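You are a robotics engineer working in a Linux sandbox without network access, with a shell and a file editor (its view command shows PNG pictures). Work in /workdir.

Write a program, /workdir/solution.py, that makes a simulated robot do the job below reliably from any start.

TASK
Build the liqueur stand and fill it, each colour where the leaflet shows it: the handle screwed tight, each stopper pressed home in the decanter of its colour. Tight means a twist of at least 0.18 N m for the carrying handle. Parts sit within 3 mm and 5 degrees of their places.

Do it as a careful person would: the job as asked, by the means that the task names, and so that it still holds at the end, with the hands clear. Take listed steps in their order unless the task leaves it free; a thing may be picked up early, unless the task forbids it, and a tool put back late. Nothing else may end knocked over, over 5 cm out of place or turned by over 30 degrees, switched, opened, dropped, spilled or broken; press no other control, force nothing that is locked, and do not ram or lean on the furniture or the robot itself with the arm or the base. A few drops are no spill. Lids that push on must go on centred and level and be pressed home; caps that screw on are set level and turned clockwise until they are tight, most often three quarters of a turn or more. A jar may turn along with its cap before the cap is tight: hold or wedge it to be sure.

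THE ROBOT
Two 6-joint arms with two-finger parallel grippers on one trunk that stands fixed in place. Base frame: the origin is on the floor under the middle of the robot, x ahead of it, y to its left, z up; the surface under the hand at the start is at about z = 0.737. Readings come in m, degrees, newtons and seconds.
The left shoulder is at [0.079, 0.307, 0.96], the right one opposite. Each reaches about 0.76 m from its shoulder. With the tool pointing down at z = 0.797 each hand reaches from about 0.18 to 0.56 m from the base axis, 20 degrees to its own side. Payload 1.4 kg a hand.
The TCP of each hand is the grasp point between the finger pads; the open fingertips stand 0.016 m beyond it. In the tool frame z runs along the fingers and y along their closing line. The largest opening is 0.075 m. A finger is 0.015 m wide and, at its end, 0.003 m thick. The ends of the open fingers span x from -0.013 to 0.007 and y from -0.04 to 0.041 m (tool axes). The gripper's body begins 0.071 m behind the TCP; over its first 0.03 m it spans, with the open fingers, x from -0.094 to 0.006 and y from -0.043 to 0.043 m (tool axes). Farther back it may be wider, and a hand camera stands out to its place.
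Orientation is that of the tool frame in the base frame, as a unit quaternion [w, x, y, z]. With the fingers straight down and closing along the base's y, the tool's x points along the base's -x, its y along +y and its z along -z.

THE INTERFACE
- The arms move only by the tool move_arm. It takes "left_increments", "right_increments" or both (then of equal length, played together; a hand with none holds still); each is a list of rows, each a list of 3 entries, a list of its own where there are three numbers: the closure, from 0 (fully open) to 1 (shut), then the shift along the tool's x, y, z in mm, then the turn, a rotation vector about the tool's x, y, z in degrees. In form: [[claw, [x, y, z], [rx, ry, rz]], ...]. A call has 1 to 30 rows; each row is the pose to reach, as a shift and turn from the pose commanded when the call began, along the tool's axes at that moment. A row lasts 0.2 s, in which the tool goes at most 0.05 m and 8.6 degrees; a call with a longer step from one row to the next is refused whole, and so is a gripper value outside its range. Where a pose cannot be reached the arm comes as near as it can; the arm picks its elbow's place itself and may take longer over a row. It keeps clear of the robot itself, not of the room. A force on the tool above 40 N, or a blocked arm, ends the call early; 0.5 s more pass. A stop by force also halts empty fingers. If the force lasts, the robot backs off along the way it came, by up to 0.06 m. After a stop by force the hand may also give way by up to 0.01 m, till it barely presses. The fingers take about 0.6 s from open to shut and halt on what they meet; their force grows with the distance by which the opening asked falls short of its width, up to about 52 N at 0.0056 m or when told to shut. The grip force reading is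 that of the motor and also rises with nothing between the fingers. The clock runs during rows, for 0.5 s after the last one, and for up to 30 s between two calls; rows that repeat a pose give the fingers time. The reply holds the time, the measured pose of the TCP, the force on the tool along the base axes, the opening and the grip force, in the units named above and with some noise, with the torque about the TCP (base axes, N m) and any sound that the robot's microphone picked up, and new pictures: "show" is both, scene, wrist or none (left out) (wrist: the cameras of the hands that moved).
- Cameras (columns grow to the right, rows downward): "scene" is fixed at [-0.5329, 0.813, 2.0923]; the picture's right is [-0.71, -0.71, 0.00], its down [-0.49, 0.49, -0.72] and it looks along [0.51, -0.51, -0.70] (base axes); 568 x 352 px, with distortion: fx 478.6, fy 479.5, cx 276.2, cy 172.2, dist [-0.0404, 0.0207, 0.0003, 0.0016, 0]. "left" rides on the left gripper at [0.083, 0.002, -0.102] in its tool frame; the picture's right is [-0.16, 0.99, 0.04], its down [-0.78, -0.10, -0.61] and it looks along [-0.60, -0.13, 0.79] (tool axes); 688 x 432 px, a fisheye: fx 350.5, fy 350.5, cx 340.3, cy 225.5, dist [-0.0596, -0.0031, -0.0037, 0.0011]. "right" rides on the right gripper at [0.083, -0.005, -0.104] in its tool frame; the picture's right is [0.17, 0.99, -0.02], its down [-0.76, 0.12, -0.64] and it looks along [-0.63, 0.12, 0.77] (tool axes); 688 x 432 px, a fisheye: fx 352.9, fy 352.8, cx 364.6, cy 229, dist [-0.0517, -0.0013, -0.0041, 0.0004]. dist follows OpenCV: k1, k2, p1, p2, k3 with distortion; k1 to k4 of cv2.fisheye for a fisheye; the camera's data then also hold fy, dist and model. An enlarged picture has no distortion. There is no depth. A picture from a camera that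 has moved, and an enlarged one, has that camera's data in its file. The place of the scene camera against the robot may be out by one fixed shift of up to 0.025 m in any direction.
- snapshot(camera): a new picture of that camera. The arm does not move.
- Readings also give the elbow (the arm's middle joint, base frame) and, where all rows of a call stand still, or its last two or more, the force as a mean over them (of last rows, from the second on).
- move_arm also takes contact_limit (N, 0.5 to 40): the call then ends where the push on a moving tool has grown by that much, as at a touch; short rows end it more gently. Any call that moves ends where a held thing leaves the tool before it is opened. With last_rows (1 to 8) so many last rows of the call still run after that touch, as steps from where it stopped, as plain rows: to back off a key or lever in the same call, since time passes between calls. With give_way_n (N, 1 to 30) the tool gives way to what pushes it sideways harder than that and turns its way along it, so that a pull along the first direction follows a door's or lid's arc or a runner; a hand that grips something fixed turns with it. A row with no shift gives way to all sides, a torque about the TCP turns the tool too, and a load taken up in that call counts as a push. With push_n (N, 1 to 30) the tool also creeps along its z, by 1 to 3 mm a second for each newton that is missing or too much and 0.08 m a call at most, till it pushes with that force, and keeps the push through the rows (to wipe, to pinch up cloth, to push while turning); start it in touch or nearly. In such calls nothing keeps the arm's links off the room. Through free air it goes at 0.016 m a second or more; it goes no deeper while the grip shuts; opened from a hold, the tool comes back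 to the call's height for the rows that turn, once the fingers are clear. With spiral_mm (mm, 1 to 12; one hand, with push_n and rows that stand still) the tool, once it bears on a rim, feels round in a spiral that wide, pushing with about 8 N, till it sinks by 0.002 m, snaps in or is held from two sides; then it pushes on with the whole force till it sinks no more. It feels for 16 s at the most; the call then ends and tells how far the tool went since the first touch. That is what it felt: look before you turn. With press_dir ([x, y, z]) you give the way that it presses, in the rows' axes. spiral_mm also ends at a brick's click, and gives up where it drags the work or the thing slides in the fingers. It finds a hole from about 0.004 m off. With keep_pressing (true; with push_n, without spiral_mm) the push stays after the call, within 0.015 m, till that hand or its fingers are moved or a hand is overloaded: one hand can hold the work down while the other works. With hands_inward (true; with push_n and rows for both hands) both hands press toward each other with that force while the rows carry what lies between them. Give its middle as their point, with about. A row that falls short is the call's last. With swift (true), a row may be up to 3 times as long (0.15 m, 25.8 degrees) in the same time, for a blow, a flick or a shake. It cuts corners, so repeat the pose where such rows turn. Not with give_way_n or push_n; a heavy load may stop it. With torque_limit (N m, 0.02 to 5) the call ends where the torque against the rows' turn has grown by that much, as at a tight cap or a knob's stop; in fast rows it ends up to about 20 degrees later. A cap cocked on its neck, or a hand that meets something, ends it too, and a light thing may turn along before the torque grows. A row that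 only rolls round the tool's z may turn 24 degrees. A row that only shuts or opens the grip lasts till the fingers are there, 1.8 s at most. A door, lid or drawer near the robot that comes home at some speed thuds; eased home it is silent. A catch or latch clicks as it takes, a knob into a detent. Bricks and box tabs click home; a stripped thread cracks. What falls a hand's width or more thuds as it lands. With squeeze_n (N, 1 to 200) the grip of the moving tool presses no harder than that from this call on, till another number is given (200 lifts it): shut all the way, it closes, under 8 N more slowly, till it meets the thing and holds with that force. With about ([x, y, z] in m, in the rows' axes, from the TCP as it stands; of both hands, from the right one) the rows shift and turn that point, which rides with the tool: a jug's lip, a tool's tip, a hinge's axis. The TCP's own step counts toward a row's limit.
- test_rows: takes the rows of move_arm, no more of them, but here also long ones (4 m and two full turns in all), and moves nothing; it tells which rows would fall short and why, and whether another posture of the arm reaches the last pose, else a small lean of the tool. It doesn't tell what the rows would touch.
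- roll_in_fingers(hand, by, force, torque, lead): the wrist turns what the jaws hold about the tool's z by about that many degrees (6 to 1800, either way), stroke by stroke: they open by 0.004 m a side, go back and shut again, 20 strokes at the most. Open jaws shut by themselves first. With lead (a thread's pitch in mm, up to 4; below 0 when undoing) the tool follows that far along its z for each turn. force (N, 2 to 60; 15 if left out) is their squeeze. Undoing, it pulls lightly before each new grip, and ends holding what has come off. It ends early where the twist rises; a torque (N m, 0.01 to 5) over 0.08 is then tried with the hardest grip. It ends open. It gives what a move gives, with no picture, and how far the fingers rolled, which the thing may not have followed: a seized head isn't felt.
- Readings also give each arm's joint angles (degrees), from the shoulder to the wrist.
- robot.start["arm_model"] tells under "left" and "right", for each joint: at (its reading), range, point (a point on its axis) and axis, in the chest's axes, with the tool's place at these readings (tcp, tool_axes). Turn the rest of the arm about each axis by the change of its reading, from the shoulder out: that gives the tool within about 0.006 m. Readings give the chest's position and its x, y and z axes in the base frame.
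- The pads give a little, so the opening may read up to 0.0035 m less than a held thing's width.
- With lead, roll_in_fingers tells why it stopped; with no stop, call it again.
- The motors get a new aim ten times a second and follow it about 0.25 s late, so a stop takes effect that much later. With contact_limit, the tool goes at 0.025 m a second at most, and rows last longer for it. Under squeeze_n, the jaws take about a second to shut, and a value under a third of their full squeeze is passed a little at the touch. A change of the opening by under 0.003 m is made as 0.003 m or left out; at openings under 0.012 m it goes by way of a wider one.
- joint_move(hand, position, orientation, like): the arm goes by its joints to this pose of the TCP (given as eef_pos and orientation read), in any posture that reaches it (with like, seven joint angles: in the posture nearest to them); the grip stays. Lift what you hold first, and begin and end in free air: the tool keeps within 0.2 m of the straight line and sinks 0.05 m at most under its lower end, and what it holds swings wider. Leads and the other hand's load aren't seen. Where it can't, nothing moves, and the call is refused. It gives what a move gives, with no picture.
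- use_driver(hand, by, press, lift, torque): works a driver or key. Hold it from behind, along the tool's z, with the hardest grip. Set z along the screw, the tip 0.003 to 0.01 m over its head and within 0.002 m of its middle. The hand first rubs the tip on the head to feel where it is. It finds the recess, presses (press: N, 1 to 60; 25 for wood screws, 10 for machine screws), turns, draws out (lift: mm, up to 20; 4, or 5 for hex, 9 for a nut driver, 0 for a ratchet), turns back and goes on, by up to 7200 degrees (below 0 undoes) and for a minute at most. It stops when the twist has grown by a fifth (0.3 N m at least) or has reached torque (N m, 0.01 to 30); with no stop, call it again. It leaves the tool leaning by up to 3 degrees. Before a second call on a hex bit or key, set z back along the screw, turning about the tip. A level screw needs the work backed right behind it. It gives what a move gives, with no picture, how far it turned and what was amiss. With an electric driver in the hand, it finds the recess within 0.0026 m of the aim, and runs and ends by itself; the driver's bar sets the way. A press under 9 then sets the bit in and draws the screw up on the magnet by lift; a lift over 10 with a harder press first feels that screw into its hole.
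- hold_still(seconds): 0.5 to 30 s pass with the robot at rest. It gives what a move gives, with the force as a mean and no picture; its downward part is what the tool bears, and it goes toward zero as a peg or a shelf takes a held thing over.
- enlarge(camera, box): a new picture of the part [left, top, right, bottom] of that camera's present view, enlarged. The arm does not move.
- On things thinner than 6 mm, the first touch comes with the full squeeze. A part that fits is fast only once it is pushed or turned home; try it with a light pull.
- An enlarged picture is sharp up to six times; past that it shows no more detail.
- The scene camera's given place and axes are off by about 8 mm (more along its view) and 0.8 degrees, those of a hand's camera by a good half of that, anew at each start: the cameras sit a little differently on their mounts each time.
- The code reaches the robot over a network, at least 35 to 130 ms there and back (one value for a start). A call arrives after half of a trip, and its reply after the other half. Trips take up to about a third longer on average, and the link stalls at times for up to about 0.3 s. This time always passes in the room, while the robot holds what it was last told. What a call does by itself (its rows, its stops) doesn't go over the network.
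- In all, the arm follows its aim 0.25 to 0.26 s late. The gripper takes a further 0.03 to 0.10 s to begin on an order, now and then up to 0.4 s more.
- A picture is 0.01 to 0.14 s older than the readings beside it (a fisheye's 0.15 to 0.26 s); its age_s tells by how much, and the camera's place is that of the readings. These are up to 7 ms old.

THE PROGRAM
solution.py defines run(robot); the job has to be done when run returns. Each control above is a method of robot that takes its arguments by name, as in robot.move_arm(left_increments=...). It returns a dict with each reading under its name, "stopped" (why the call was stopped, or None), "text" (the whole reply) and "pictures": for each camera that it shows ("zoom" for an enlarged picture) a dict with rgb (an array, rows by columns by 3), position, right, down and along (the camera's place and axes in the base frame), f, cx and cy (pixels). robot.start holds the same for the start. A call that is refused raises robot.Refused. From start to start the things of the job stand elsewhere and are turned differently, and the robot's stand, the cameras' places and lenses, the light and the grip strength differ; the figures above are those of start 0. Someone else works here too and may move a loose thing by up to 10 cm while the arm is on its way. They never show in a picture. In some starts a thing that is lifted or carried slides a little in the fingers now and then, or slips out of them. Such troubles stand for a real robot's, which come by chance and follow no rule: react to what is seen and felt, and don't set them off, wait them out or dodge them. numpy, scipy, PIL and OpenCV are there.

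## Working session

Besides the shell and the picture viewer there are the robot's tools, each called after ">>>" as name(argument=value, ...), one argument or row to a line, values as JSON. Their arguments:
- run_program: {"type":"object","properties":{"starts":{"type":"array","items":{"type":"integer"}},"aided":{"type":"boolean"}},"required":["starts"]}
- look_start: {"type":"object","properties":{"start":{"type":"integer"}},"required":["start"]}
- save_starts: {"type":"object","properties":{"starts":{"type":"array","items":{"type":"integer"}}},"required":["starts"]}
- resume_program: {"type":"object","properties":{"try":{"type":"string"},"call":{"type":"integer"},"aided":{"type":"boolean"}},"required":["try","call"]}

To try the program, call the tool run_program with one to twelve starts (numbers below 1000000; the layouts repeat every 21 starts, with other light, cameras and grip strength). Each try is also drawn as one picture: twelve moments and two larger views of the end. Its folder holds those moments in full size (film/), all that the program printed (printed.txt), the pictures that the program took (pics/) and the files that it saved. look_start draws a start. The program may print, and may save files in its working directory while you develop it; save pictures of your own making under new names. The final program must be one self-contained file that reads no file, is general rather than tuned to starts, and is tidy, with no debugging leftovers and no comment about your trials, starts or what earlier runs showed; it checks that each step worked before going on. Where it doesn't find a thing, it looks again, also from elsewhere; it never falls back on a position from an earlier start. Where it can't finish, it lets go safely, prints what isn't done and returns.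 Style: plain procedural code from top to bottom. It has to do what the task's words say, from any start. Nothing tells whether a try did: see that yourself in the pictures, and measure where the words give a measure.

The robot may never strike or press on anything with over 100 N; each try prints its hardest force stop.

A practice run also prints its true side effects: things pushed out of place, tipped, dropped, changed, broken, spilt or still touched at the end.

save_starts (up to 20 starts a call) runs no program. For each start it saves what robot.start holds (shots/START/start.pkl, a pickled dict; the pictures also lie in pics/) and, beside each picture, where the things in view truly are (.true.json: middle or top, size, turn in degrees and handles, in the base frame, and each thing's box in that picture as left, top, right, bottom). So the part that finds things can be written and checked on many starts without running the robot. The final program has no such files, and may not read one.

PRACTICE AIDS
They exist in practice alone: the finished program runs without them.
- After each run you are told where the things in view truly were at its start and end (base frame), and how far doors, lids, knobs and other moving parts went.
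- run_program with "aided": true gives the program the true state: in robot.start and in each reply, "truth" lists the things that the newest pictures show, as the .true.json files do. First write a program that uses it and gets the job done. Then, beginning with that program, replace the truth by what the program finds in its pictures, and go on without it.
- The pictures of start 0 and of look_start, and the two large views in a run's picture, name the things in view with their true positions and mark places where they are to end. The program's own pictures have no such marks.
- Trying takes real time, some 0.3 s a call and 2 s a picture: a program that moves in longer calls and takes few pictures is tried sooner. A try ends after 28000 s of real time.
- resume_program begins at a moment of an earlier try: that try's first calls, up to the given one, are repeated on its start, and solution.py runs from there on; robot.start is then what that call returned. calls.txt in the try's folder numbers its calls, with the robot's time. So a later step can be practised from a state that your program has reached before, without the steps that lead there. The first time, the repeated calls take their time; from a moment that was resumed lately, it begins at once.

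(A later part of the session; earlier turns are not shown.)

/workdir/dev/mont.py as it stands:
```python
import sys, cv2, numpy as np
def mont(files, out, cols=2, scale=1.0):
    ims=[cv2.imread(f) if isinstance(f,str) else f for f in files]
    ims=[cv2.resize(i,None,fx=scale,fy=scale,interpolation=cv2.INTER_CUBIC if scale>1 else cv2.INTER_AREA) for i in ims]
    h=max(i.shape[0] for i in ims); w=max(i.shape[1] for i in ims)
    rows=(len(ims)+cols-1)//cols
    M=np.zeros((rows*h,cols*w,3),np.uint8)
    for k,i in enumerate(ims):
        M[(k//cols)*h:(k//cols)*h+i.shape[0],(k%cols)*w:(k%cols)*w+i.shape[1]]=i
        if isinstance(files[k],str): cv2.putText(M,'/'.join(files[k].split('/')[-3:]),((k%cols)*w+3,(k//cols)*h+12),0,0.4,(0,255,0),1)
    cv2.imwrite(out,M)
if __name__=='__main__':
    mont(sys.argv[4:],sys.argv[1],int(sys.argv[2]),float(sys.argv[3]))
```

>>> run_program(
  starts=[462,464,466,468,470,472,474,476,478,480],
)

```text
start 462: the program ran to its end; ended at 948 s after 636 calls; force stops 0; side effects: none; picture: runs/046_start462/film.png
truly, at the start (base frame, m): liqueur stand base middle [0.467, -0.036, 0.771], turned -89.0 degrees; brass pillar middle [0.402, 0.407, 0.761], turned -72.0 degrees; brass pillar middle [0.289, 0.084, 0.761], turned 51.0 degrees; brass pillar middle [0.328, 0.021, 0.761], turned -171.0 degrees; brass pillar middle [0.307, -0.105, 0.761], turned -133.0 degrees; gallery plate middle [0.509, 0.263, 0.76], turned 103.0 degrees; opaline glass middle [0.408, -0.342, 0.765], turned 113.0 degrees; opaline glass middle [0.365, -0.295, 0.765], turned 34.0 degrees; opaline glass middle [0.621, -0.451, 0.765], turned -155.0 degrees; opaline glass middle [0.332, -0.371, 0.765], turned -56.0 degrees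; opaline glass middle [0.613, -0.141, 0.765], turned 146.0 degrees; opaline glass middle [0.32, -0.063, 0.765], turned -49.0 degrees; opaline decanter middle [0.699, -0.434, 0.796], turned 141.0 degrees; opaline decanter middle [0.598, -0.034, 0.796], turned 175.0 degrees; carrying handle middle [0.571, -0.555, 0.753], turned -87.0 degrees; stopper middle [0.283, 0.41, 0.75], turned -74.0 degrees
truly, at the end (base frame, m): liqueur stand base middle [0.466, -0.035, 0.771], turned -90.0 degrees; brass pillar middle [0.398, 0.067, 0.772], turned 42.0 degrees; brass pillar middle [0.398, -0.138, 0.772], turned 12.0 degrees; brass pillar middle [0.534, -0.137, 0.772], turned 177.0 degrees; brass pillar middle [0.533, 0.067, 0.772], turned -59.0 degrees; gallery plate middle [0.465, -0.035, 0.789], turned 90.0 degrees; opaline glass middle [0.522, -0.034, 0.788], turned 65.0 degrees; opaline glass middle [0.521, -0.093, 0.788], turned -48.0 degrees; opaline glass middle [0.522, 0.024, 0.788], turned -165.0 degrees; opaline glass middle [0.409, -0.094, 0.788], turned -99.0 degrees; opaline glass middle [0.411, 0.023, 0.788], turned 179.0 degrees; opaline glass middle [0.408, -0.034, 0.788], turned 108.0 degrees; opaline decanter middle [0.466, 0.021, 0.819], turned 122.0 degrees; opaline decanter middle [0.466, -0.089, 0.819], turned -145.0 degrees; carrying handle middle [0.466, -0.035, 0.851], turned -110.0 degrees; stopper middle [0.466, 0.021, 0.882], turned 127.0 degrees
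The stand is built and filled.

start 464: the program ran to its end; ended at 1098 s after 739 calls; force stops 0; side effects: none; picture: runs/046_start464/film.png
truly, at the start (base frame, m): liqueur stand base middle [0.532, -0.204, 0.778], turned -93.0 degrees; brass pillar middle [0.335, -0.034, 0.768], turned -93.0 degrees; brass pillar middle [0.465, 0.188, 0.768], turned -163.0 degrees; brass pillar middle [0.337, 0.029, 0.768], turned -113.0 degrees; brass pillar middle [0.396, 0.23, 0.768], turned -55.0 degrees; gallery plate middle [0.58, 0.101, 0.767], turned -105.0 degrees; opaline glass middle [0.661, -0.248, 0.772], turned -156.0 degrees; opaline glass middle [0.336, -0.661, 0.772], turned -153.0 degrees; opaline glass middle [0.524, -0.498, 0.772], turned 78.0 degrees; opaline glass middle [0.606, -0.455, 0.772], turned 132.0 degrees; opaline glass middle [0.518, -0.429, 0.772], turned 174.0 degrees; opaline glass middle [0.37, -0.291, 0.772], turned 52.0 degrees; opaline decanter middle [0.328, -0.202, 0.804], turned 110.0 degrees; opaline decanter middle [0.605, -0.589, 0.804], turned -80.0 degrees; carrying handle middle [0.477, -0.671, 0.759], turned -148.0 degrees; stopper middle [0.44, -0.025, 0.755], turned -60.0 degrees
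truly, at the end (base frame, m): liqueur stand base middle [0.534, -0.2, 0.778], turned -117.0 degrees; brass pillar middle [0.422, -0.265, 0.779], turned -101.0 degrees; brass pillar middle [0.646, -0.135, 0.779], turned 139.0 degrees; brass pillar middle [0.549, -0.329, 0.779], turned -131.0 degrees; brass pillar middle [0.518, -0.072, 0.779], turned -41.0 degrees; gallery plate middle [0.534, -0.201, 0.798], turned -117.0 degrees; opaline glass middle [0.613, -0.173, 0.796], turned 111.0 degrees; opaline glass middle [0.586, -0.228, 0.796], turned 41.0 degrees; opaline glass middle [0.561, -0.283, 0.796], turned 18.0 degrees; opaline glass middle [0.508, -0.121, 0.796], turned 145.0 degrees; opaline glass middle [0.454, -0.23, 0.796], turned -161.0 degrees; opaline glass middle [0.482, -0.175, 0.796], turned 134.0 degrees; opaline decanter middle [0.561, -0.15, 0.829], turned 58.0 degrees; opaline decanter middle [0.509, -0.253, 0.829], turned -17.0 degrees; carrying handle middle [0.534, -0.2, 0.863], turned -116.0 degrees; stopper middle [0.561, -0.15, 0.895], turned 71.0 degrees
The glass has slipped out of the fingers.
The stand is built and filled.

start 466: the program ran to its end; ended at 1243 s after 815 calls; force stops 0; side effects: none; picture: runs/046_start466/film.png
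truly, at the start (base frame, m): liqueur stand base middle [0.586, -0.057, 0.778], turned -93.0 degrees; brass pillar middle [0.422, 0.436, 0.768], turned 173.0 degrees; brass pillar middle [0.484, 0.103, 0.768], turned -158.0 degrees; brass pillar middle [0.547, 0.374, 0.768], turned -168.0 degrees; brass pillar middle [0.381, 0.166, 0.768], turned 18.0 degrees; gallery plate middle [0.711, 0.291, 0.771], turned 95.0 degrees; opaline glass middle [0.433, -0.193, 0.772], turned -20.0 degrees; opaline glass middle [0.727, 0.018, 0.772], turned 70.0 degrees; opaline glass middle [0.485, -0.383, 0.772], turned 128.0 degrees; opaline glass middle [0.495, -0.229, 0.772], turned -36.0 degrees; opaline glass middle [0.427, 0.022, 0.772], turned 129.0 degrees; opaline glass middle [0.703, -0.501, 0.772], turned -6.0 degrees; opaline decanter middle [0.602, -0.357, 0.802], turned -75.0 degrees; opaline decanter middle [0.524, -0.29, 0.802], turned -99.0 degrees; carrying handle middle [0.752, -0.266, 0.76], turned 90.0 degrees; stopper middle [0.431, 0.069, 0.757], turned -63.0 degrees
truly, at the end (base frame, m): liqueur stand base middle [0.559, -0.032, 0.778], turned -115.0 degrees; brass pillar middle [0.54, 0.086, 0.779], turned 141.0 degrees; brass pillar middle [0.457, -0.096, 0.779], turned 111.0 degrees; brass pillar middle [0.66, 0.032, 0.779], turned 171.0 degrees; brass pillar middle [0.577, -0.151, 0.779], turned -9.0 degrees; gallery plate middle [0.558, -0.032, 0.796], turned 66.0 degrees; opaline glass middle [0.585, -0.106, 0.795], turned -70.0 degrees; opaline glass middle [0.632, -0.004, 0.795], turned 59.0 degrees; opaline glass middle [0.608, -0.056, 0.795], turned -177.0 degrees; opaline glass middle [0.485, -0.06, 0.795], turned 1.0 degrees; opaline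 glass middle [0.533, 0.042, 0.795], turned 142.0 degrees; opaline glass middle [0.51, -0.01, 0.795], turned 42.0 degrees; opaline decanter middle [0.581, 0.017, 0.825], turned -110.0 degrees; opaline decanter middle [0.536, -0.082, 0.825], turned -22.0 degrees; carrying handle middle [0.559, -0.032, 0.856], turned 123.0 degrees; stopper middle [0.581, 0.017, 0.886], turned 173.0 degrees
The stand is built and filled.

start 468: the program ran to its end; ended at 1166 s after 747 calls; force stops 0; side effects: none; picture: runs/046_start468/film.png
truly, at the start (base frame, m): liqueur stand base middle [0.51, -0.08, 0.772], turned -96.0 degrees; brass pillar middle [0.471, 0.09, 0.763], turned 66.0 degrees; brass pillar middle [0.389, 0.039, 0.763], turned 65.0 degrees; brass pillar middle [0.459, 0.376, 0.763], turned 55.0 degrees; brass pillar middle [0.641, 0.08, 0.763], turned 31.0 degrees; gallery plate middle [0.598, 0.26, 0.762], turned -74.0 degrees; opaline glass middle [0.367, -0.446, 0.767], turned -50.0 degrees; opaline glass middle [0.5, -0.467, 0.767], turned -180.0 degrees; opaline glass middle [0.679, -0.12, 0.767], turned 102.0 degrees; opaline glass middle [0.572, -0.375, 0.767], turned -68.0 degrees; opaline glass middle [0.327, -0.115, 0.767], turned -130.0 degrees; opaline glass middle [0.514, -0.276, 0.767], turned 166.0 degrees; opaline decanter middle [0.35, -0.234, 0.798], turned 154.0 degrees; opaline decanter middle [0.689, -0.025, 0.798], turned -127.0 degrees; carrying handle middle [0.42, -0.368, 0.755], turned -32.0 degrees; stopper middle [0.374, -0.06, 0.751], turned 80.0 degrees
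truly, at the end (base frame, m): liqueur stand base middle [0.495, -0.066, 0.772], turned -77.0 degrees; brass pillar middle [0.585, -0.151, 0.774], turned 88.0 degrees; brass pillar middle [0.452, -0.182, 0.774], turned -122.0 degrees; brass pillar middle [0.406, 0.019, 0.774], turned 178.0 degrees; brass pillar middle [0.538, 0.05, 0.774], turned 28.0 degrees; gallery plate middle [0.495, -0.066, 0.791], turned -77.0 degrees; opaline glass middle [0.55, -0.052, 0.79], turned 150.0 degrees; opaline glass middle [0.562, -0.109, 0.79], turned -149.0 degrees; opaline glass middle [0.537, 0.005, 0.79], turned 52.0 degrees; opaline glass middle [0.427, -0.022, 0.79], turned -29.0 degrees; opaline glass middle [0.455, -0.136, 0.79], turned -114.0 degrees; opaline glass middle [0.44, -0.078, 0.79], turned -164.0 degrees; opaline decanter middle [0.483, -0.014, 0.821], turned 159.0 degrees; opaline decanter middle [0.509, -0.121, 0.821], turned -70.0 degrees; carrying handle middle [0.495, -0.066, 0.853], turned 119.0 degrees; stopper middle [0.483, -0.014, 0.884], turned 176.0 degrees
The stand is built and filled.

start 470: the program ran to its end; ended at 1241 s after 595 calls; force stops 0; side effects: none; picture: runs/046_start470/film.png
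truly, at the start (base frame, m): liqueur stand base middle [0.471, -0.117, 0.78], turned 2.0 degrees; brass pillar middle [0.407, 0.166, 0.77], turned -41.0 degrees; brass pillar middle [0.308, 0.136, 0.77], turned -177.0 degrees; brass pillar middle [0.423, 0.297, 0.77], turned -60.0 degrees; brass pillar middle [0.501, -0.002, 0.77], turned -136.0 degrees; gallery plate middle [0.625, 0.192, 0.769], turned -72.0 degrees; opaline glass middle [0.53, -0.287, 0.774], turned 135.0 degrees; opaline glass middle [0.634, -0.315, 0.774], turned -119.0 degrees; opaline glass middle [0.36, -0.255, 0.774], turned 171.0 degrees; opaline glass middle [0.359, -0.332, 0.774], turned 131.0 degrees; opaline glass middle [0.377, -0.464, 0.774], turned -29.0 degrees; opaline glass middle [0.486, -0.478, 0.774], turned 63.0 degrees; opaline decanter middle [0.661, -0.097, 0.806], turned -1.0 degrees; opaline decanter middle [0.791, -0.503, 0.806], turned -178.0 degrees; carrying handle middle [0.662, -0.548, 0.762], turned -150.0 degrees; stopper middle [0.475, 0.077, 0.758], turned -87.0 degrees
truly, at the end (base frame, m): liqueur stand base middle [0.471, -0.117, 0.78], turned 2.0 degrees; brass pillar middle [0.574, -0.045, 0.781], turned -53.0 degrees; brass pillar middle [0.367, -0.19, 0.781], turned -94.0 degrees; brass pillar middle [0.579, -0.184, 0.781], turned 157.0 degrees; gallery plate middle [0.471, -0.118, 0.799], turned -178.0 degrees; opaline glass middle [0.53, -0.287, 0.774], turned 135.0 degrees; opaline glass middle [0.634, -0.315, 0.774], turned -119.0 degrees; opaline glass middle [0.36, -0.255, 0.774], turned 171.0 degrees; opaline glass middle [0.359, -0.332, 0.774], turned 131.0 degrees; opaline glass middle [0.377, -0.464, 0.774], turned -29.0 degrees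; opaline glass middle [0.486, -0.478, 0.774], turned 63.0 degrees; opaline decanter middle [0.661, -0.097, 0.806], turned -1.0 degrees; opaline decanter middle [0.791, -0.503, 0.806], turned -178.0 degrees; carrying handle middle [0.429, -0.084, 0.818], turned -147.0 degrees; stopper middle [0.475, 0.077, 0.758], turned -87.0 degrees; stopper middle [0.287, 0.055, 0.758], turned 50.0 degrees
Not done: screwing the handle tight, and all that follows it.

start 472: the program ran to its end; ended at 1393 s after 918 calls; force stops 0; side effects: none; picture: runs/046_start472/film.png
truly, at the start (base frame, m): liqueur stand base middle [0.546, -0.149, 0.77], turned -91.0 degrees; brass pillar middle [0.542, 0.047, 0.76], turned -106.0 degrees; brass pillar middle [0.395, 0.107, 0.76], turned -19.0 degrees; brass pillar middle [0.579, 0.325, 0.76], turned -52.0 degrees; brass pillar middle [0.536, 0.231, 0.76], turned -74.0 degrees; gallery plate middle [0.678, 0.12, 0.76], turned 69.0 degrees; opaline glass middle [0.569, -0.345, 0.764], turned -174.0 degrees; opaline glass middle [0.587, -0.407, 0.764], turned 145.0 degrees; opaline glass middle [0.396, -0.328, 0.764], turned 72.0 degrees; opaline glass middle [0.696, -0.225, 0.764], turned -62.0 degrees; opaline glass middle [0.375, -0.46, 0.764], turned -120.0 degrees; opaline glass middle [0.66, -0.594, 0.764], turned -151.0 degrees; opaline decanter middle [0.396, -0.193, 0.796], turned -10.0 degrees; opaline decanter middle [0.642, -0.465, 0.796], turned -20.0 degrees; carrying handle middle [0.557, -0.497, 0.752], turned -111.0 degrees; stopper middle [0.523, 0.146, 0.748], turned 91.0 degrees
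truly, at the end (base frame, m): liqueur stand base middle [0.508, -0.15, 0.77], turned -112.0 degrees; brass pillar middle [0.534, -0.275, 0.771], turned -64.0 degrees; brass pillar middle [0.403, -0.223, 0.771], turned -37.0 degrees; brass pillar middle [0.613, -0.077, 0.771], turned -127.0 degrees; brass pillar middle [0.482, -0.025, 0.771], turned -116.0 degrees; gallery plate middle [0.508, -0.15, 0.79], turned 68.0 degrees; opaline glass middle [0.54, -0.228, 0.788], turned -151.0 degrees; opaline glass middle [0.585, -0.115, 0.788], turned 162.0 degrees; opaline glass middle [0.562, -0.173, 0.788], turned -104.0 degrees; opaline glass middle [0.454, -0.127, 0.788], turned -53.0 degrees; opaline glass middle [0.432, -0.183, 0.788], turned 101.0 degrees; opaline glass middle [0.478, -0.072, 0.788], turned -81.0 degrees; opaline decanter middle [0.53, -0.097, 0.82], turned -31.0 degrees; opaline decanter middle [0.485, -0.203, 0.82], turned 49.0 degrees; carrying handle middle [0.508, -0.15, 0.854], turned 34.0 degrees; stopper middle [0.53, -0.097, 0.886], turned 93.0 degrees
The stand is built and filled.

start 474: the program ran to its end; ended at 1093 s after 704 calls; force stops 0; side effects: none; picture: runs/046_start474/film.png
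truly, at the start (base frame, m): liqueur stand base middle [0.527, 0.025, 0.78], turned -103.0 degrees; brass pillar middle [0.489, 0.352, 0.77], turned -131.0 degrees; brass pillar middle [0.365, 0.382, 0.77], turned 75.0 degrees; brass pillar middle [0.415, 0.108, 0.77], turned 43.0 degrees; brass pillar middle [0.365, 0.124, 0.77], turned -150.0 degrees; gallery plate middle [0.623, 0.381, 0.769], turned -60.0 degrees; opaline glass middle [0.615, -0.368, 0.774], turned 142.0 degrees; opaline glass middle [0.532, -0.202, 0.774], turned -82.0 degrees; opaline glass middle [0.404, -0.132, 0.774], turned -26.0 degrees; opaline glass middle [0.432, -0.192, 0.774], turned 115.0 degrees; opaline glass middle [0.415, 0.063, 0.774], turned 102.0 degrees; opaline glass middle [0.504, -0.268, 0.774], turned -51.0 degrees; opaline decanter middle [0.548, -0.394, 0.805], turned -163.0 degrees; opaline decanter middle [0.721, -0.185, 0.805], turned -43.0 degrees; carrying handle middle [0.679, -0.072, 0.762], turned -141.0 degrees; stopper middle [0.342, 0.467, 0.759], turned -111.0 degrees
truly, at the end (base frame, m): liqueur stand base middle [0.528, 0.024, 0.78], turned -103.0 degrees; brass pillar middle [0.44, -0.06, 0.781], turned 140.0 degrees; brass pillar middle [0.617, 0.108, 0.781], turned 56.0 degrees; brass pillar middle [0.485, 0.139, 0.781], turned 59.0 degrees; brass pillar middle [0.571, -0.091, 0.781], turned 173.0 degrees; gallery plate middle [0.528, 0.023, 0.798], turned -103.0 degrees; opaline glass middle [0.57, -0.046, 0.797], turned -123.0 degrees; opaline glass middle [0.582, 0.012, 0.797], turned 10.0 degrees; opaline glass middle [0.596, 0.065, 0.797], turned -20.0 degrees; opaline glass middle [0.46, -0.019, 0.797], turned 113.0 degrees; opaline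 glass middle [0.489, 0.092, 0.797], turned 141.0 degrees; opaline glass middle [0.475, 0.035, 0.797], turned -7.0 degrees; opaline decanter middle [0.542, 0.076, 0.828], turned 168.0 degrees; opaline decanter middle [0.517, -0.03, 0.828], turned -2.0 degrees; carrying handle middle [0.528, 0.024, 0.86], turned 106.0 degrees; stopper middle [0.542, 0.076, 0.89], turned -175.0 degrees
The pillar has slipped out of the fingers.
The stand is built and filled.

start 476: the program ran to its end; ended at 1101 s after 701 calls; force stops 0; side effects: none; picture: runs/046_start476/film.png
truly, at the start (base frame, m): liqueur stand base middle [0.552, -0.147, 0.784], turned -2.0 degrees; brass pillar middle [0.501, 0.041, 0.774], turned -11.0 degrees; brass pillar middle [0.389, 0.052, 0.774], turned 20.0 degrees; brass pillar middle [0.384, 0.004, 0.774], turned -144.0 degrees; brass pillar middle [0.527, 0.177, 0.757], turned 85.0 degrees; gallery plate middle [0.644, 0.116, 0.775], turned -99.0 degrees; opaline glass middle [0.432, -0.275, 0.778], turned -11.0 degrees; opaline glass middle [0.632, -0.47, 0.778], turned -132.0 degrees; opaline glass middle [0.482, -0.361, 0.778], turned 2.0 degrees; opaline glass middle [0.471, -0.415, 0.778], turned -58.0 degrees; opaline glass middle [0.561, -0.379, 0.778], turned -67.0 degrees; opaline glass middle [0.418, -0.383, 0.778], turned 1.0 degrees; opaline decanter middle [0.406, -0.498, 0.811], turned 119.0 degrees; opaline decanter middle [0.49, -0.617, 0.811], turned -103.0 degrees; carrying handle middle [0.642, -0.566, 0.766], turned -12.0 degrees; stopper middle [0.407, 0.199, 0.762], turned -42.0 degrees
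truly, at the end (base frame, m): liqueur stand base middle [0.553, -0.147, 0.784], turned -3.0 degrees; brass pillar middle [0.664, -0.08, 0.786], turned 7.0 degrees; brass pillar middle [0.658, -0.224, 0.786], turned -33.0 degrees; brass pillar middle [0.447, -0.071, 0.786], turned -155.0 degrees; brass pillar middle [0.44, -0.214, 0.786], turned 35.0 degrees; gallery plate middle [0.553, -0.147, 0.804], turned 177.0 degrees; opaline glass middle [0.557, -0.088, 0.803], turned -147.0 degrees; opaline glass middle [0.616, -0.09, 0.803], turned -160.0 degrees; opaline glass middle [0.495, -0.085, 0.803], turned -7.0 degrees; opaline glass middle [0.49, -0.204, 0.803], turned 144.0 degrees; opaline glass middle [0.611, -0.209, 0.803], turned -70.0 degrees; opaline glass middle [0.55, -0.207, 0.803], turned -173.0 degrees; opaline decanter middle [0.494, -0.145, 0.835], turned 108.0 degrees; opaline decanter middle [0.612, -0.15, 0.835], turned -55.0 degrees; carrying handle middle [0.553, -0.147, 0.87], turned 162.0 degrees; stopper middle [0.494, -0.145, 0.902], turned 148.0 degrees
The stand is built and filled.

start 478: the program ran to its end; ended at 1310 s after 746 calls; force stops 0; side effects: none; picture: runs/046_start478/film.png
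truly, at the start (base frame, m): liqueur stand base middle [0.546, -0.074, 0.773], turned 92.0 degrees; brass pillar middle [0.455, 0.251, 0.763], turned 171.0 degrees; brass pillar middle [0.41, 0.011, 0.763], turned 158.0 degrees; brass pillar middle [0.452, 0.196, 0.763], turned 125.0 degrees; brass pillar middle [0.367, 0.045, 0.763], turned 150.0 degrees; gallery plate middle [0.588, 0.249, 0.761], turned -92.0 degrees; opaline glass middle [0.743, -0.29, 0.767], turned 106.0 degrees; opaline glass middle [0.706, -0.128, 0.767], turned -74.0 degrees; opaline glass middle [0.483, -0.517, 0.767], turned -73.0 degrees; opaline glass middle [0.417, -0.273, 0.767], turned -77.0 degrees; opaline glass middle [0.65, -0.253, 0.767], turned 77.0 degrees; opaline glass middle [0.479, -0.257, 0.767], turned -51.0 degrees; opaline decanter middle [0.505, -0.407, 0.799], turned -53.0 degrees; opaline decanter middle [0.402, -0.083, 0.799], turned 176.0 degrees; carrying handle middle [0.652, -0.426, 0.755], turned -128.0 degrees; stopper middle [0.419, -0.217, 0.751], turned -87.0 degrees
truly, at the end (base frame, m): liqueur stand base middle [0.551, -0.074, 0.773], turned 67.0 degrees; brass pillar middle [0.656, -0.004, 0.774], turned 112.0 degrees; brass pillar middle [0.446, -0.144, 0.774], turned 113.0 degrees; brass pillar middle [0.528, 0.05, 0.774], turned -67.0 degrees; brass pillar middle [0.574, -0.198, 0.774], turned 113.0 degrees; gallery plate middle [0.552, -0.074, 0.792], turned -113.0 degrees; opaline glass middle [0.523, 0.003, 0.791], turned 112.0 degrees; opaline glass middle [0.499, -0.053, 0.791], turned -147.0 degrees; opaline glass middle [0.477, -0.107, 0.791], turned -76.0 degrees; opaline glass middle [0.628, -0.043, 0.791], turned -71.0 degrees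; opaline glass middle [0.604, -0.097, 0.791], turned 130.0 degrees; opaline glass middle [0.582, -0.152, 0.791], turned -49.0 degrees; opaline decanter middle [0.529, -0.127, 0.822], turned 1.0 degrees; opaline decanter middle [0.574, -0.023, 0.822], turned 143.0 degrees; carrying handle middle [0.551, -0.074, 0.856], turned 146.0 degrees; stopper middle [0.529, -0.127, 0.887], turned -101.0 degrees
The stand is built and filled.

start 480: the program ran to its end; ended at 1024 s after 666 calls; force stops 0; side effects: none; picture: runs/046_start480/film.png
truly, at the start (base frame, m): liqueur stand base middle [0.463, -0.081, 0.773], turned -93.0 degrees; brass pillar middle [0.385, 0.123, 0.764], turned -46.0 degrees; brass pillar middle [0.394, 0.23, 0.764], turned 69.0 degrees; brass pillar middle [0.296, 0.066, 0.764], turned -135.0 degrees; brass pillar middle [0.329, 0.405, 0.764], turned 75.0 degrees; gallery plate middle [0.52, 0.292, 0.763], turned 102.0 degrees; opaline glass middle [0.485, -0.493, 0.768], turned 19.0 degrees; opaline glass middle [0.336, -0.194, 0.768], turned 166.0 degrees; opaline glass middle [0.427, -0.255, 0.768], turned 174.0 degrees; opaline glass middle [0.609, -0.179, 0.768], turned 27.0 degrees; opaline glass middle [0.461, -0.316, 0.768], turned 66.0 degrees; opaline glass middle [0.366, -0.319, 0.768], turned 151.0 degrees; opaline decanter middle [0.355, -0.418, 0.799], turned -161.0 degrees; opaline decanter middle [0.698, -0.339, 0.799], turned 33.0 degrees; carrying handle middle [0.573, -0.391, 0.756], turned 129.0 degrees; stopper middle [0.274, 0.009, 0.752], turned -43.0 degrees
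truly, at the end (base frame, m): liqueur stand base middle [0.464, -0.081, 0.773], turned -93.0 degrees; brass pillar middle [0.527, -0.186, 0.775], turned -72.0 degrees; brass pillar middle [0.536, 0.019, 0.775], turned -27.0 degrees; brass pillar middle [0.391, -0.18, 0.775], turned 79.0 degrees; brass pillar middle [0.401, 0.026, 0.775], turned -74.0 degrees; gallery plate middle [0.464, -0.081, 0.792], turned 87.0 degrees; opaline glass middle [0.523, -0.026, 0.791], turned 36.0 degrees; opaline glass middle [0.519, -0.084, 0.791], turned 43.0 degrees; opaline glass middle [0.518, -0.141, 0.791], turned -105.0 degrees; opaline glass middle [0.41, -0.02, 0.791], turned 85.0 degrees; opaline glass middle [0.409, -0.079, 0.791], turned -73.0 degrees; opaline glass middle [0.406, -0.137, 0.791], turned -42.0 degrees; opaline decanter middle [0.466, -0.026, 0.821], turned -134.0 degrees; opaline decanter middle [0.463, -0.136, 0.821], turned 95.0 degrees; carrying handle middle [0.464, -0.081, 0.854], turned 163.0 degrees; stopper middle [0.466, -0.026, 0.884], turned 151.0 degrees
The glass has slipped out of the fingers.
The stand is built and filled.
```

```bash
cd /workdir/dev; python3 plans.py 046 462 464 466 468 472 474 476 478 480; python3 col.py 046 462:0.466,-0.035,0.771,-90 464:0.534,-0.2,0.778,-117 466:0.559,-0.032,0.778,-115 468:0.495,-0.066,0.772,-77 472:0.508,-0.15,0.77,-112 474:0.528,0.024,0.78,-103 476:0.553,-0.147,0.784,-3 478:0.551,-0.074,0.773,67 480:0.464,-0.081,0.773,-93; cat col.py raw.py
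```

```text
"""Colours at the eight spots in the last film frame, from the TRUE base pose: col.py run start:x,y,z,yaw ..."""
import sys,glob,cv2,json,numpy as np
from mont import mont
ims=[]
for a in sys.argv[2:]:
    s,v=a.split(':'); x,y,z,yaw=map(float,v.split(',')); d=f'/workdir/runs/{sys.argv[1]}_start{s}'
    j=json.load(open(d+'/pics/000_scene.json')); h0,w0=cv2.imread(d+'/pics/000_scene.png').shape[:2]
    im=cv2.imread(sorted(glob.glob(d+'/film/*.png'))[-1]); k=im.shape[0]/h0; c,n=np.cos(np.radians(yaw)),np.sin(np.radians(yaw))
    def px(u,v,w):
        p=np.array([x+c*u-n*v,y+n*u+c*v,z-0.034+w])-j['position']
        return np.array([p@j['right'],p@j['down']])/(p@j['along'])*j['f']*k+np.array(im.shape[1::-1])/2
    m=px(0,0,.07); r=1.05*j['f']*k*0.17/np.linalg.norm(np.array([x,y,z])-j['position']); g=160/r
    out=cv2.warpAffine(im,np.array([[g,0,160-g*m[0]],[0,g,160-g*m[1]]]),(320,320),flags=cv2.INTER_CUBIC)
    for t,p in (('F',px(0,-.12,.04)),('L',px(-.15,0,.05))):
        q=(p-m)*g+160; cv2.putText(out,t,(int(q[0])-8,int(q[1])+8),0,.8,(0,0,255),2)
    cv2.putText(out,s,(5,20),0,.7,(0,255,0),2); ims.append(out)
plans=cv2.imread('/workdir/v/a.png'); mont(ims,'/workdir/v/b.png',5,1.0); ends=cv2.imread('/workdir/v/b.png')
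cv2.imwrite('/workdir/v/b.png',cv2.resize(np.vstack([m[i:i+320] for i in range(0,len(ends),320) for m in (plans,ends)]),None,fx=.8,fy=.8,interpolation=cv2.INTER_AREA))
import sys,cv2
from show import load
from mont import mont
ims=[]
for a in sys.argv[3:]:
    r,ns=a.split(':');views,_=load(r)
    for v in views:
        if str(v['n']) in ns.split(','):
            im=cv2.imread(v['file']);cv2.putText(im,f"{r} {v['n']} {v['by']}",(5,24),0,.8,(0,0,255),2);ims.append(im)
mont(ims,'/workdir/v/a.png',int(sys.argv[1]),float(sys.argv[2]))
```

View /workdir/v/b.png

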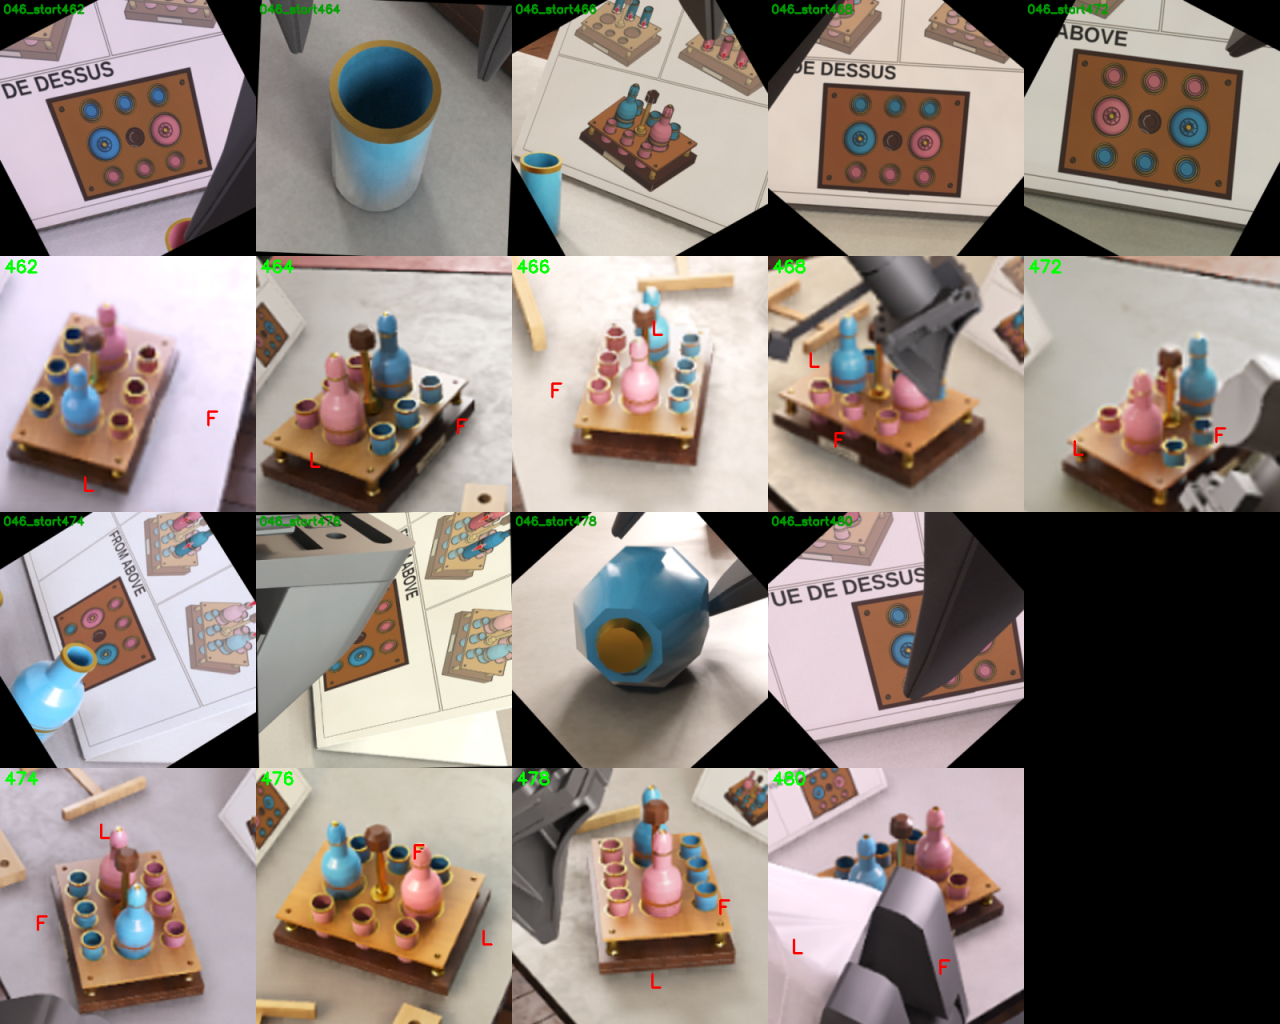

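View /workdir/runs/046_start470/film.png

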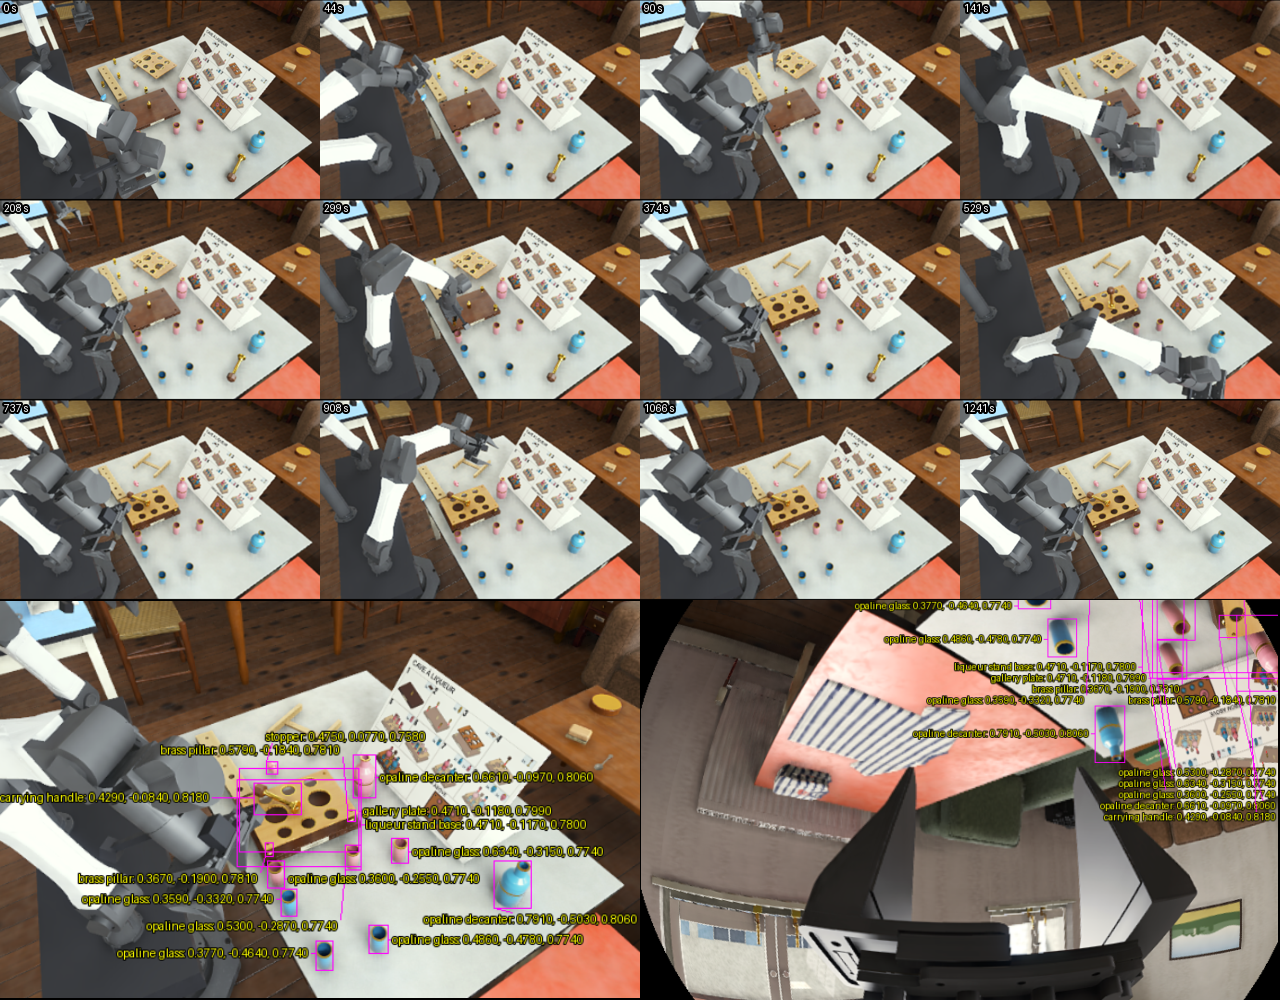

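```bash
cd /workdir/dev; python3 - <<'EOF'
import cv2,glob
from mont import mont
ims=[]
for s in (464,478):
    im=cv2.imread(sorted(glob.glob(f'/workdir/runs/046_start{s}/film/*.png'))[-1]);print(im.shape);ims.append(im)
mont(ims,'/workdir/v/a.png',2,1.0)
EOF
head -c 600 ../runs/046_start470/calls.txt; echo; awk '$1+0>=255 && $1+0<=345' ../runs/046_start470/calls.txt | cut -c1-150; cat ../src/80_fasten.py
```

```text
(400, 640, 3)
(400, 640, 3)
1 2.4 s move_arm
2 5.2 s move_arm
3 5.3 s enlarge
4 8.1 s move_arm
5 11.9 s move_arm
6 12.0 s enlarge
7 15.7 s move_arm
8 15.8 s enlarge
9 18.2 s move_arm
10 18.2 s enlarge
11 18.3 s enlarge
12 22.4 s move_arm
13 22.4 s enlarge
14 27.5 s move_arm
15 27.5 s enlarge
16 29.4 s move_arm
17 29.5 s enlarge
18 31.1 s move_arm
19 36.3 s move_arm
20 36.3 s enlarge
21 37.8 s move_arm
22 43.9 s move_arm
23 45.5 s move_arm
24 45.5 s enlarge
25 47.6 s move_arm
26 47.6 s enlarge
27 53.3 s move_arm
28 53.3 s enlarge
29 55.8 s move_arm
30 55.8 s enlarge
31 59.9 s move_arm
32 62.8 s move_arm
33 62.8 s enlarge

255 404.6 s move_arm
256 406.2 s move_arm
257 407.7 s move_arm
258 409.3 s move_arm
259 410.9 s move_arm
260 412.6 s move_arm
261 414.2 s move_arm
262 415.5 s move_arm
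263 416.5 s move_arm
264 418.1 s move_arm
265 418.1 s enlarge
266 422.2 s move_arm
267 422.3 s enlarge
268 422.5 s enlarge
269 428.4 s move_arm
270 428.4 s enlarge
271 428.7 s enlarge
272 434.9 s move_arm
273 435.0 s enlarge
274 437.0 s move_arm
275 437.1 s enlarge
276 439.4 s move_arm
277 439.5 s enlarge
278 442.3 s move_arm
279 442.4 s enlarge
280 448.9 s move_arm
281 449.0 s enlarge
282 454.3 s move_arm
283 458.5 s move_arm
284 458.6 s enlarge
285 461.9 s move_arm
286 461.9 s enlarge
287 469.2 s move_arm
288 469.2 s enlarge
289 474.4 s move_arm
290 478.2 s move_arm
291 478.2 s enlarge
292 480.1 s enlarge
293 485.7 s move_arm
294 485.8 s enlarge
295 489.9 s move_arm
296 489.9 s enlarge
297 496.6 s move_arm
298 501.4 s move_arm
299 501.5 s enlarge
300 506.7 s move_arm
301 510.3 s move_arm
302 510.4 s enlarge
303 515.1 s move_arm
304 519.9 s move_arm
305 520.0 s enlarge
306 525.7 s move_arm
307 529.0 s move_arm
308 529.0 s enlarge
309 535.1 s move_arm
310 535.2 s enlarge
311 538.4 s move_arm
312 540.3 s move_arm
313 540.3 s enlarge
314 544.5 s move_arm
315 544.6 s enlarge
316 549.3 s move_arm
317 552.3 s move_arm
318 552.4 s enlarge
319 555.6 s move_arm
320 555.6 s enlarge
321 560.1 s move_arm
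322 564.0 s move_arm
323 564.1 s enlarge
324 567.5 s move_arm
325 567.6 s enlarge
326 570.8 s move_arm
327 574.4 s move_arm
328 574.4 s enlarge
329 580.6 s move_arm
330 580.6 s enlarge
331 586.1 s move_arm
332 586.2 s enlarge
333 591.5 s move_arm
334 595.6 s move_arm
335 595.7 s enlarge
336 600.0 s move_arm
337 600.1 s enlarge
338 605.1 s move_arm
339 607.2 s move_arm
340 607.2 s enlarge
341 611.2 s move_arm
342 614.9 s move_arm
343 614.9 s enlarge
344 618.9 s move_arm
345 623.5 s move_arm
# ---------------------------------------------------------------- screwing the handle tight

KNOB_HEIGHT = 104
KNOB_OPENING = 0.046
TIGHT_TORQUE = 0.36
LAST_TURN = 15 * DEG


def best_stroke(handle):
    """The hand, its first pose and its clockwise angle for the easiest long turn of the knob."""
    grips, step, best = plain_grips("handle"), 7.5 * DEG, (np.inf, None, None, 0)
    for hand, grip in itertools.product(SIDE, grips["T"][grips["cost"] < 0.29]):
        tools = pose(handle["T"][:3, 3], about(2, -step * np.arange(48))) @ grip
        cost = np.tile(rate_tools(hand, tools, np.full(48, KNOB_OPENING), handle, handle["T"], 0.035), 2)
        for first, count in itertools.product(range(48), range(5, 25)):
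            total = cost[first:first + count + 1].max() + 36 / (count - 2)
            if total < best[0]:
                best = (total, hand, tools[first], count * step - LAST_TURN)
    return best[1:]


def swing(hand, start, knob, angles, **options):
    """Take the tool clockwise round the upright through the knob, from pose start through the angles."""
    return play(hand, joints_for(hand, pose(knob, about(2, -angles)) @ pose(-knob) @ start), **options)


def handle_gap(hand, handle, plate):
    """How far the handle's foot is above the plate, or None if the handle isn't seen on its stud."""
    for doubt in (2.5, 4.5, 8):
        measure_host(hand, plate)
        found = best_fit(look_at(hand, handle), handle, (1, 1, 15, 0.7 * doubt, 0.7 * doubt, 3), doubt * MM)
        if matches(found, 0.4):
            handle["T"] = found["T"]
            return handle["T"][2, 3] - plate["T"][2, 3] - height_of("plate")
    return None


def tighten(hand, knob, idle):
    """Turn on in small steps until the twist shows that the handle is tight. Returns the greatest twist."""
    start, twist = tool_at(hand, arms[hand]["aim"]), 0.0
    for angle in np.linspace(0, LAST_TURN, 7)[1:]:
        if twist < TIGHT_TORQUE:
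            swing(hand, start, knob, np.array([angle - DEG, angle, angle]))
            twist = max(twist, arms[hand]["torque"][2] - idle)
    return twist


def screw_in(handle, plate):
    """Turn the handle down its stud, stroke by stroke. Tells whether it ended tight."""
    hand, tool, span = best_stroke(handle)
    if not hand:
        return False
    arm, idle, tight = arms[hand], [], False
    park(OTHER[hand])
    arm["opening"] = KNOB_OPENING
    pinch = to_local(tool, handle["T"][:3, 3] + UP * sized(KNOB_HEIGHT))
    if not travel(hand, joints_for(hand, shifted(tool, UP * 0.035))):
        return False
    for _ in range(int(2700 * DEG / span)):
        gap = handle_gap(hand, handle, plate)
        if gap is None or (tight and gap < 1.5 * MM):
            break
        knob = np.append(plate["T"][:2, 3], handle["T"][2, 3] + sized(KNOB_HEIGHT))
        tool = shifted(tool, knob - to_world(tool, pinch))
        if not settle(hand, tool):
            break
        shut_on(hand, 2 * radius_of("handle"))
        pressed, angles = shifted(tool, -UP * 3 * MM), np.linspace(0, span, int(span / (4 * DEG)) + 2)
        stopped = swing(hand, pressed, knob, angles[1:], torque_limit=0.22)
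        if stopped:
            tight = tighten(hand, knob, np.median(idle or [0.05])) > 0.24
        else:
            idle.append(arm["torque"][2])
        set_fingers(hand, KNOB_OPENING, 2)
        turned = -turn_vector(tool_at(hand, arm["aim"])[:3, :3] @ tool[:3, :3].T)[2]
        swing(hand, tool, knob, np.linspace(turned, 0, int(abs(turned) / (7 * DEG)) + 2))
    rise(hand)
    if gap is None:
        sits_in(hand, handle, handle["place"])
    return tight and gap is not None and gap < 1.5 * MM


def fasten_handle(stud):
    """Set the handle on its stud and screw it tight, fetching it again if it falls off. Tells whether that worked."""
    handle = None
    for _ in range(3):
        handle = handle if is_known(handle) else bring("handle", stud)
        if not handle or screw_in(handle, stud["host"]):
            return bool(handle)
    return False


# ---------------------------------------------------------------- pressing a stopper home

FIRM_PUSH = 32
FINGER_CORNER = np.array([6, 0, 14.5]) * MM


def pressing_move(stopper):
    """The pose of shut fingers just over a stopper's top from which a push straight down bends the wrist least."""
    tilts, moves = np.arange(4, 53, 4) * DEG, []
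    over_top = pose(UP * (height_of("stopper") + 3 * MM), about(1, np.pi - tilts)) @ pose(-FINGER_CORNER)
    grips = {"T": over_top, "width": 0 * tilts, "opening": 0 * tilts}
    for hand in SIDE:
        cost, tools = rate_grips(hand, stopper, stopper["T"], grips)
        q = joints_for(hand, tools)
        aims = pushing_down(q, FIRM_PUSH)
        cost += 5 * length(aims - q) + 20 * np.maximum(2 * DEG - leeway(aims), 0)
        i = np.argmin(cost)
        moves.append(dict(some_grips(grips, i), cost=cost[i], hand=hand, thing=stopper, tool=tools[i]))
    return cheapest(moves)


def push_down(hand):
    """Set the fingertips on what is just below them and push ever harder, until it snaps in or bears a firm push."""
    arm, snaps = arms[hand], world["snaps"]
    glide(hand, shifted(tool_at(hand, arm["aim"]), -UP * 5 * MM), 0.1)
    start = arm["aim"]
    for force in range(4, 50, 3):
        aim = pushing_down(start, force)
        if leeway(aim) < 0 or play(hand, np.linspace(arm["aim"], aim, 3)[1:]):
            break
        if world["snaps"] > snaps or arm["force"][2] > FIRM_PUSH:
            break
    play(hand, paced(np.linspace(arm["aim"], start, 20), 0.4))


def press_home(neck):
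    """Put its stopper into a decanter's neck and press on its top until it snaps home. Tells whether that worked."""
    stopper, snaps = None, world["snaps"]
    for _ in range(5):
        stopper = stopper if is_known(stopper) else bring("stopper", neck)
        move = pressing_move(stopper) if stopper else NO_MOVE
        if np.isinf(move["cost"]):
            break
        if grasp(move):
            push_down(move["hand"])
            rise(move["hand"])
        if sits_in(move["hand"], stopper, neck) and world["snaps"] > snaps:
            return True
        world["failures"].append((move["hand"], move["tool"]))
    return False
```

View /workdir/v/a.png

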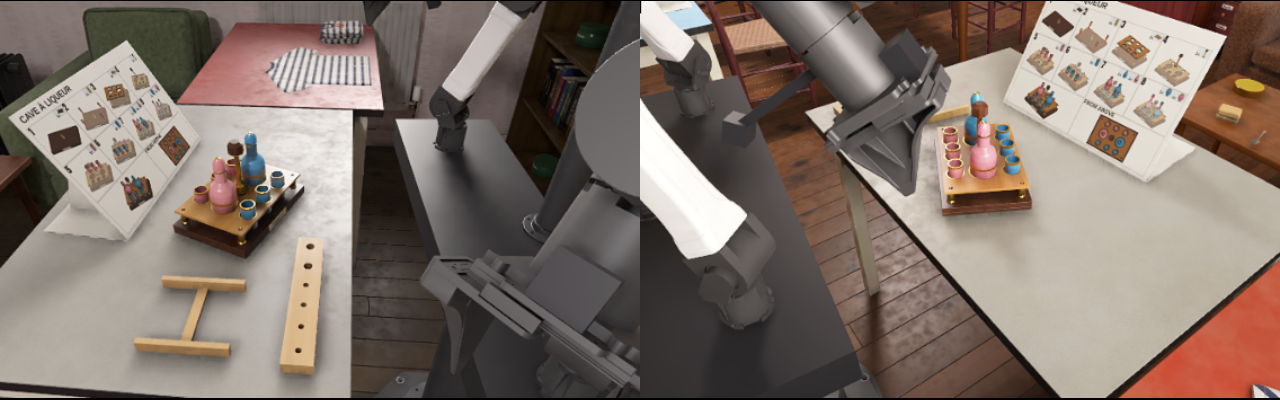

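```bash
cd /workdir/dev; cat plans.py; ls ../runs/046_start470/pics | grep png | sed -n '100,135p' | tr '\n' ' '; grep -c . ../runs/046_start470/calls.txt; awk '$4=="enlarge"{k++; if($1>=235&&$1<=276) printf "%s:%d ",$1,k}' ../runs/046_start470/calls.txt; python3 - <<'EOF'
import cv2,glob
im=cv2.imread(sorted(glob.glob(f'/workdir/runs/046_start464/film/*.png'))[-1])
cv2.imwrite('/workdir/v/a.png',cv2.resize(im[110:260,110:310],None,fx=4,fy=4,interpolation=cv2.INTER_CUBIC))
EOF
```

```text
"""For each try: the program's close picture of the plan, and the end picture of the stand with the true front marked."""
import sys,glob,cv2,json,numpy as np
from mont import mont
ims=[]
for d in sorted(glob.glob(f'/workdir/runs/{sys.argv[1]}_start*')):
    if len(sys.argv)>2 and d.split('start')[-1] not in sys.argv[2:]: continue
    best=(-1,None,None)
    for f in sorted(glob.glob(d+'/pics/*_zoom.png'))[:110]:
        j=json.load(open(f[:-3]+'json'))
        im=cv2.imread(f); s=cv2.resize(im,(60,60),interpolation=cv2.INTER_AREA); hsv=cv2.cvtColor(s,cv2.COLOR_BGR2HSV).astype(float)
        c=hsv[20:40,20:40]; ring=np.ones((60,60),bool); ring[4:56,4:56]=False
        blue=((c[...,0]>85)&(c[...,0]<115)&(c[...,1]>70)).mean(); wood=((c[...,0]<22)&(c[...,1]>80)).mean()
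        white=((hsv[...,1]<60)&(hsv[...,2]>120))[ring].mean()
        sc=min(blue,.06)*min(wood,.4)*white*min(j['f'],1500)
        if sc>best[0]: best=(sc,im,j)
    im,j=best[1:]
    ang=np.degrees(np.arctan2(j['right'][2],-j['down'][2]))
    im=cv2.resize(im,(400,int(400*im.shape[0]/im.shape[1])))
    im=cv2.warpAffine(im,cv2.getRotationMatrix2D((200,im.shape[0]/2),ang,1),(400,400))
    cv2.putText(im,d.split('/')[-1],(5,20),0,.6,(0,160,0),2); ims.append(im)
mont(ims,'/workdir/v/a.png',5,0.8)
240_zoom.png 243_zoom.png 244_zoom.png 247_zoom.png 252_zoom.png 256_zoom.png 257_zoom.png 259_zoom.png 265_zoom.png 269_zoom.png 270_zoom.png 271_zoom.png 272_zoom.png 276_zoom.png 280_zoom.png 284_zoom.png 285_zoom.png 287_zoom.png 300_zoom.png 303_zoom.png 304_zoom.png 306_zoom.png 307_zoom.png 309_zoom.png 311_zoom.png 313_zoom.png 315_zoom.png 318_zoom.png 321_zoom.png 323_zoom.png 325_zoom.png 329_zoom.png 330_zoom.png 332_zoom.png 334_zoom.png 338_zoom.png 595
235:106 236:107 237:108 238:109 242:110 246:111 249:112 250:113 252:114 265:115 267:116 268:117 270:118 271:119 273:120 275:121 
```

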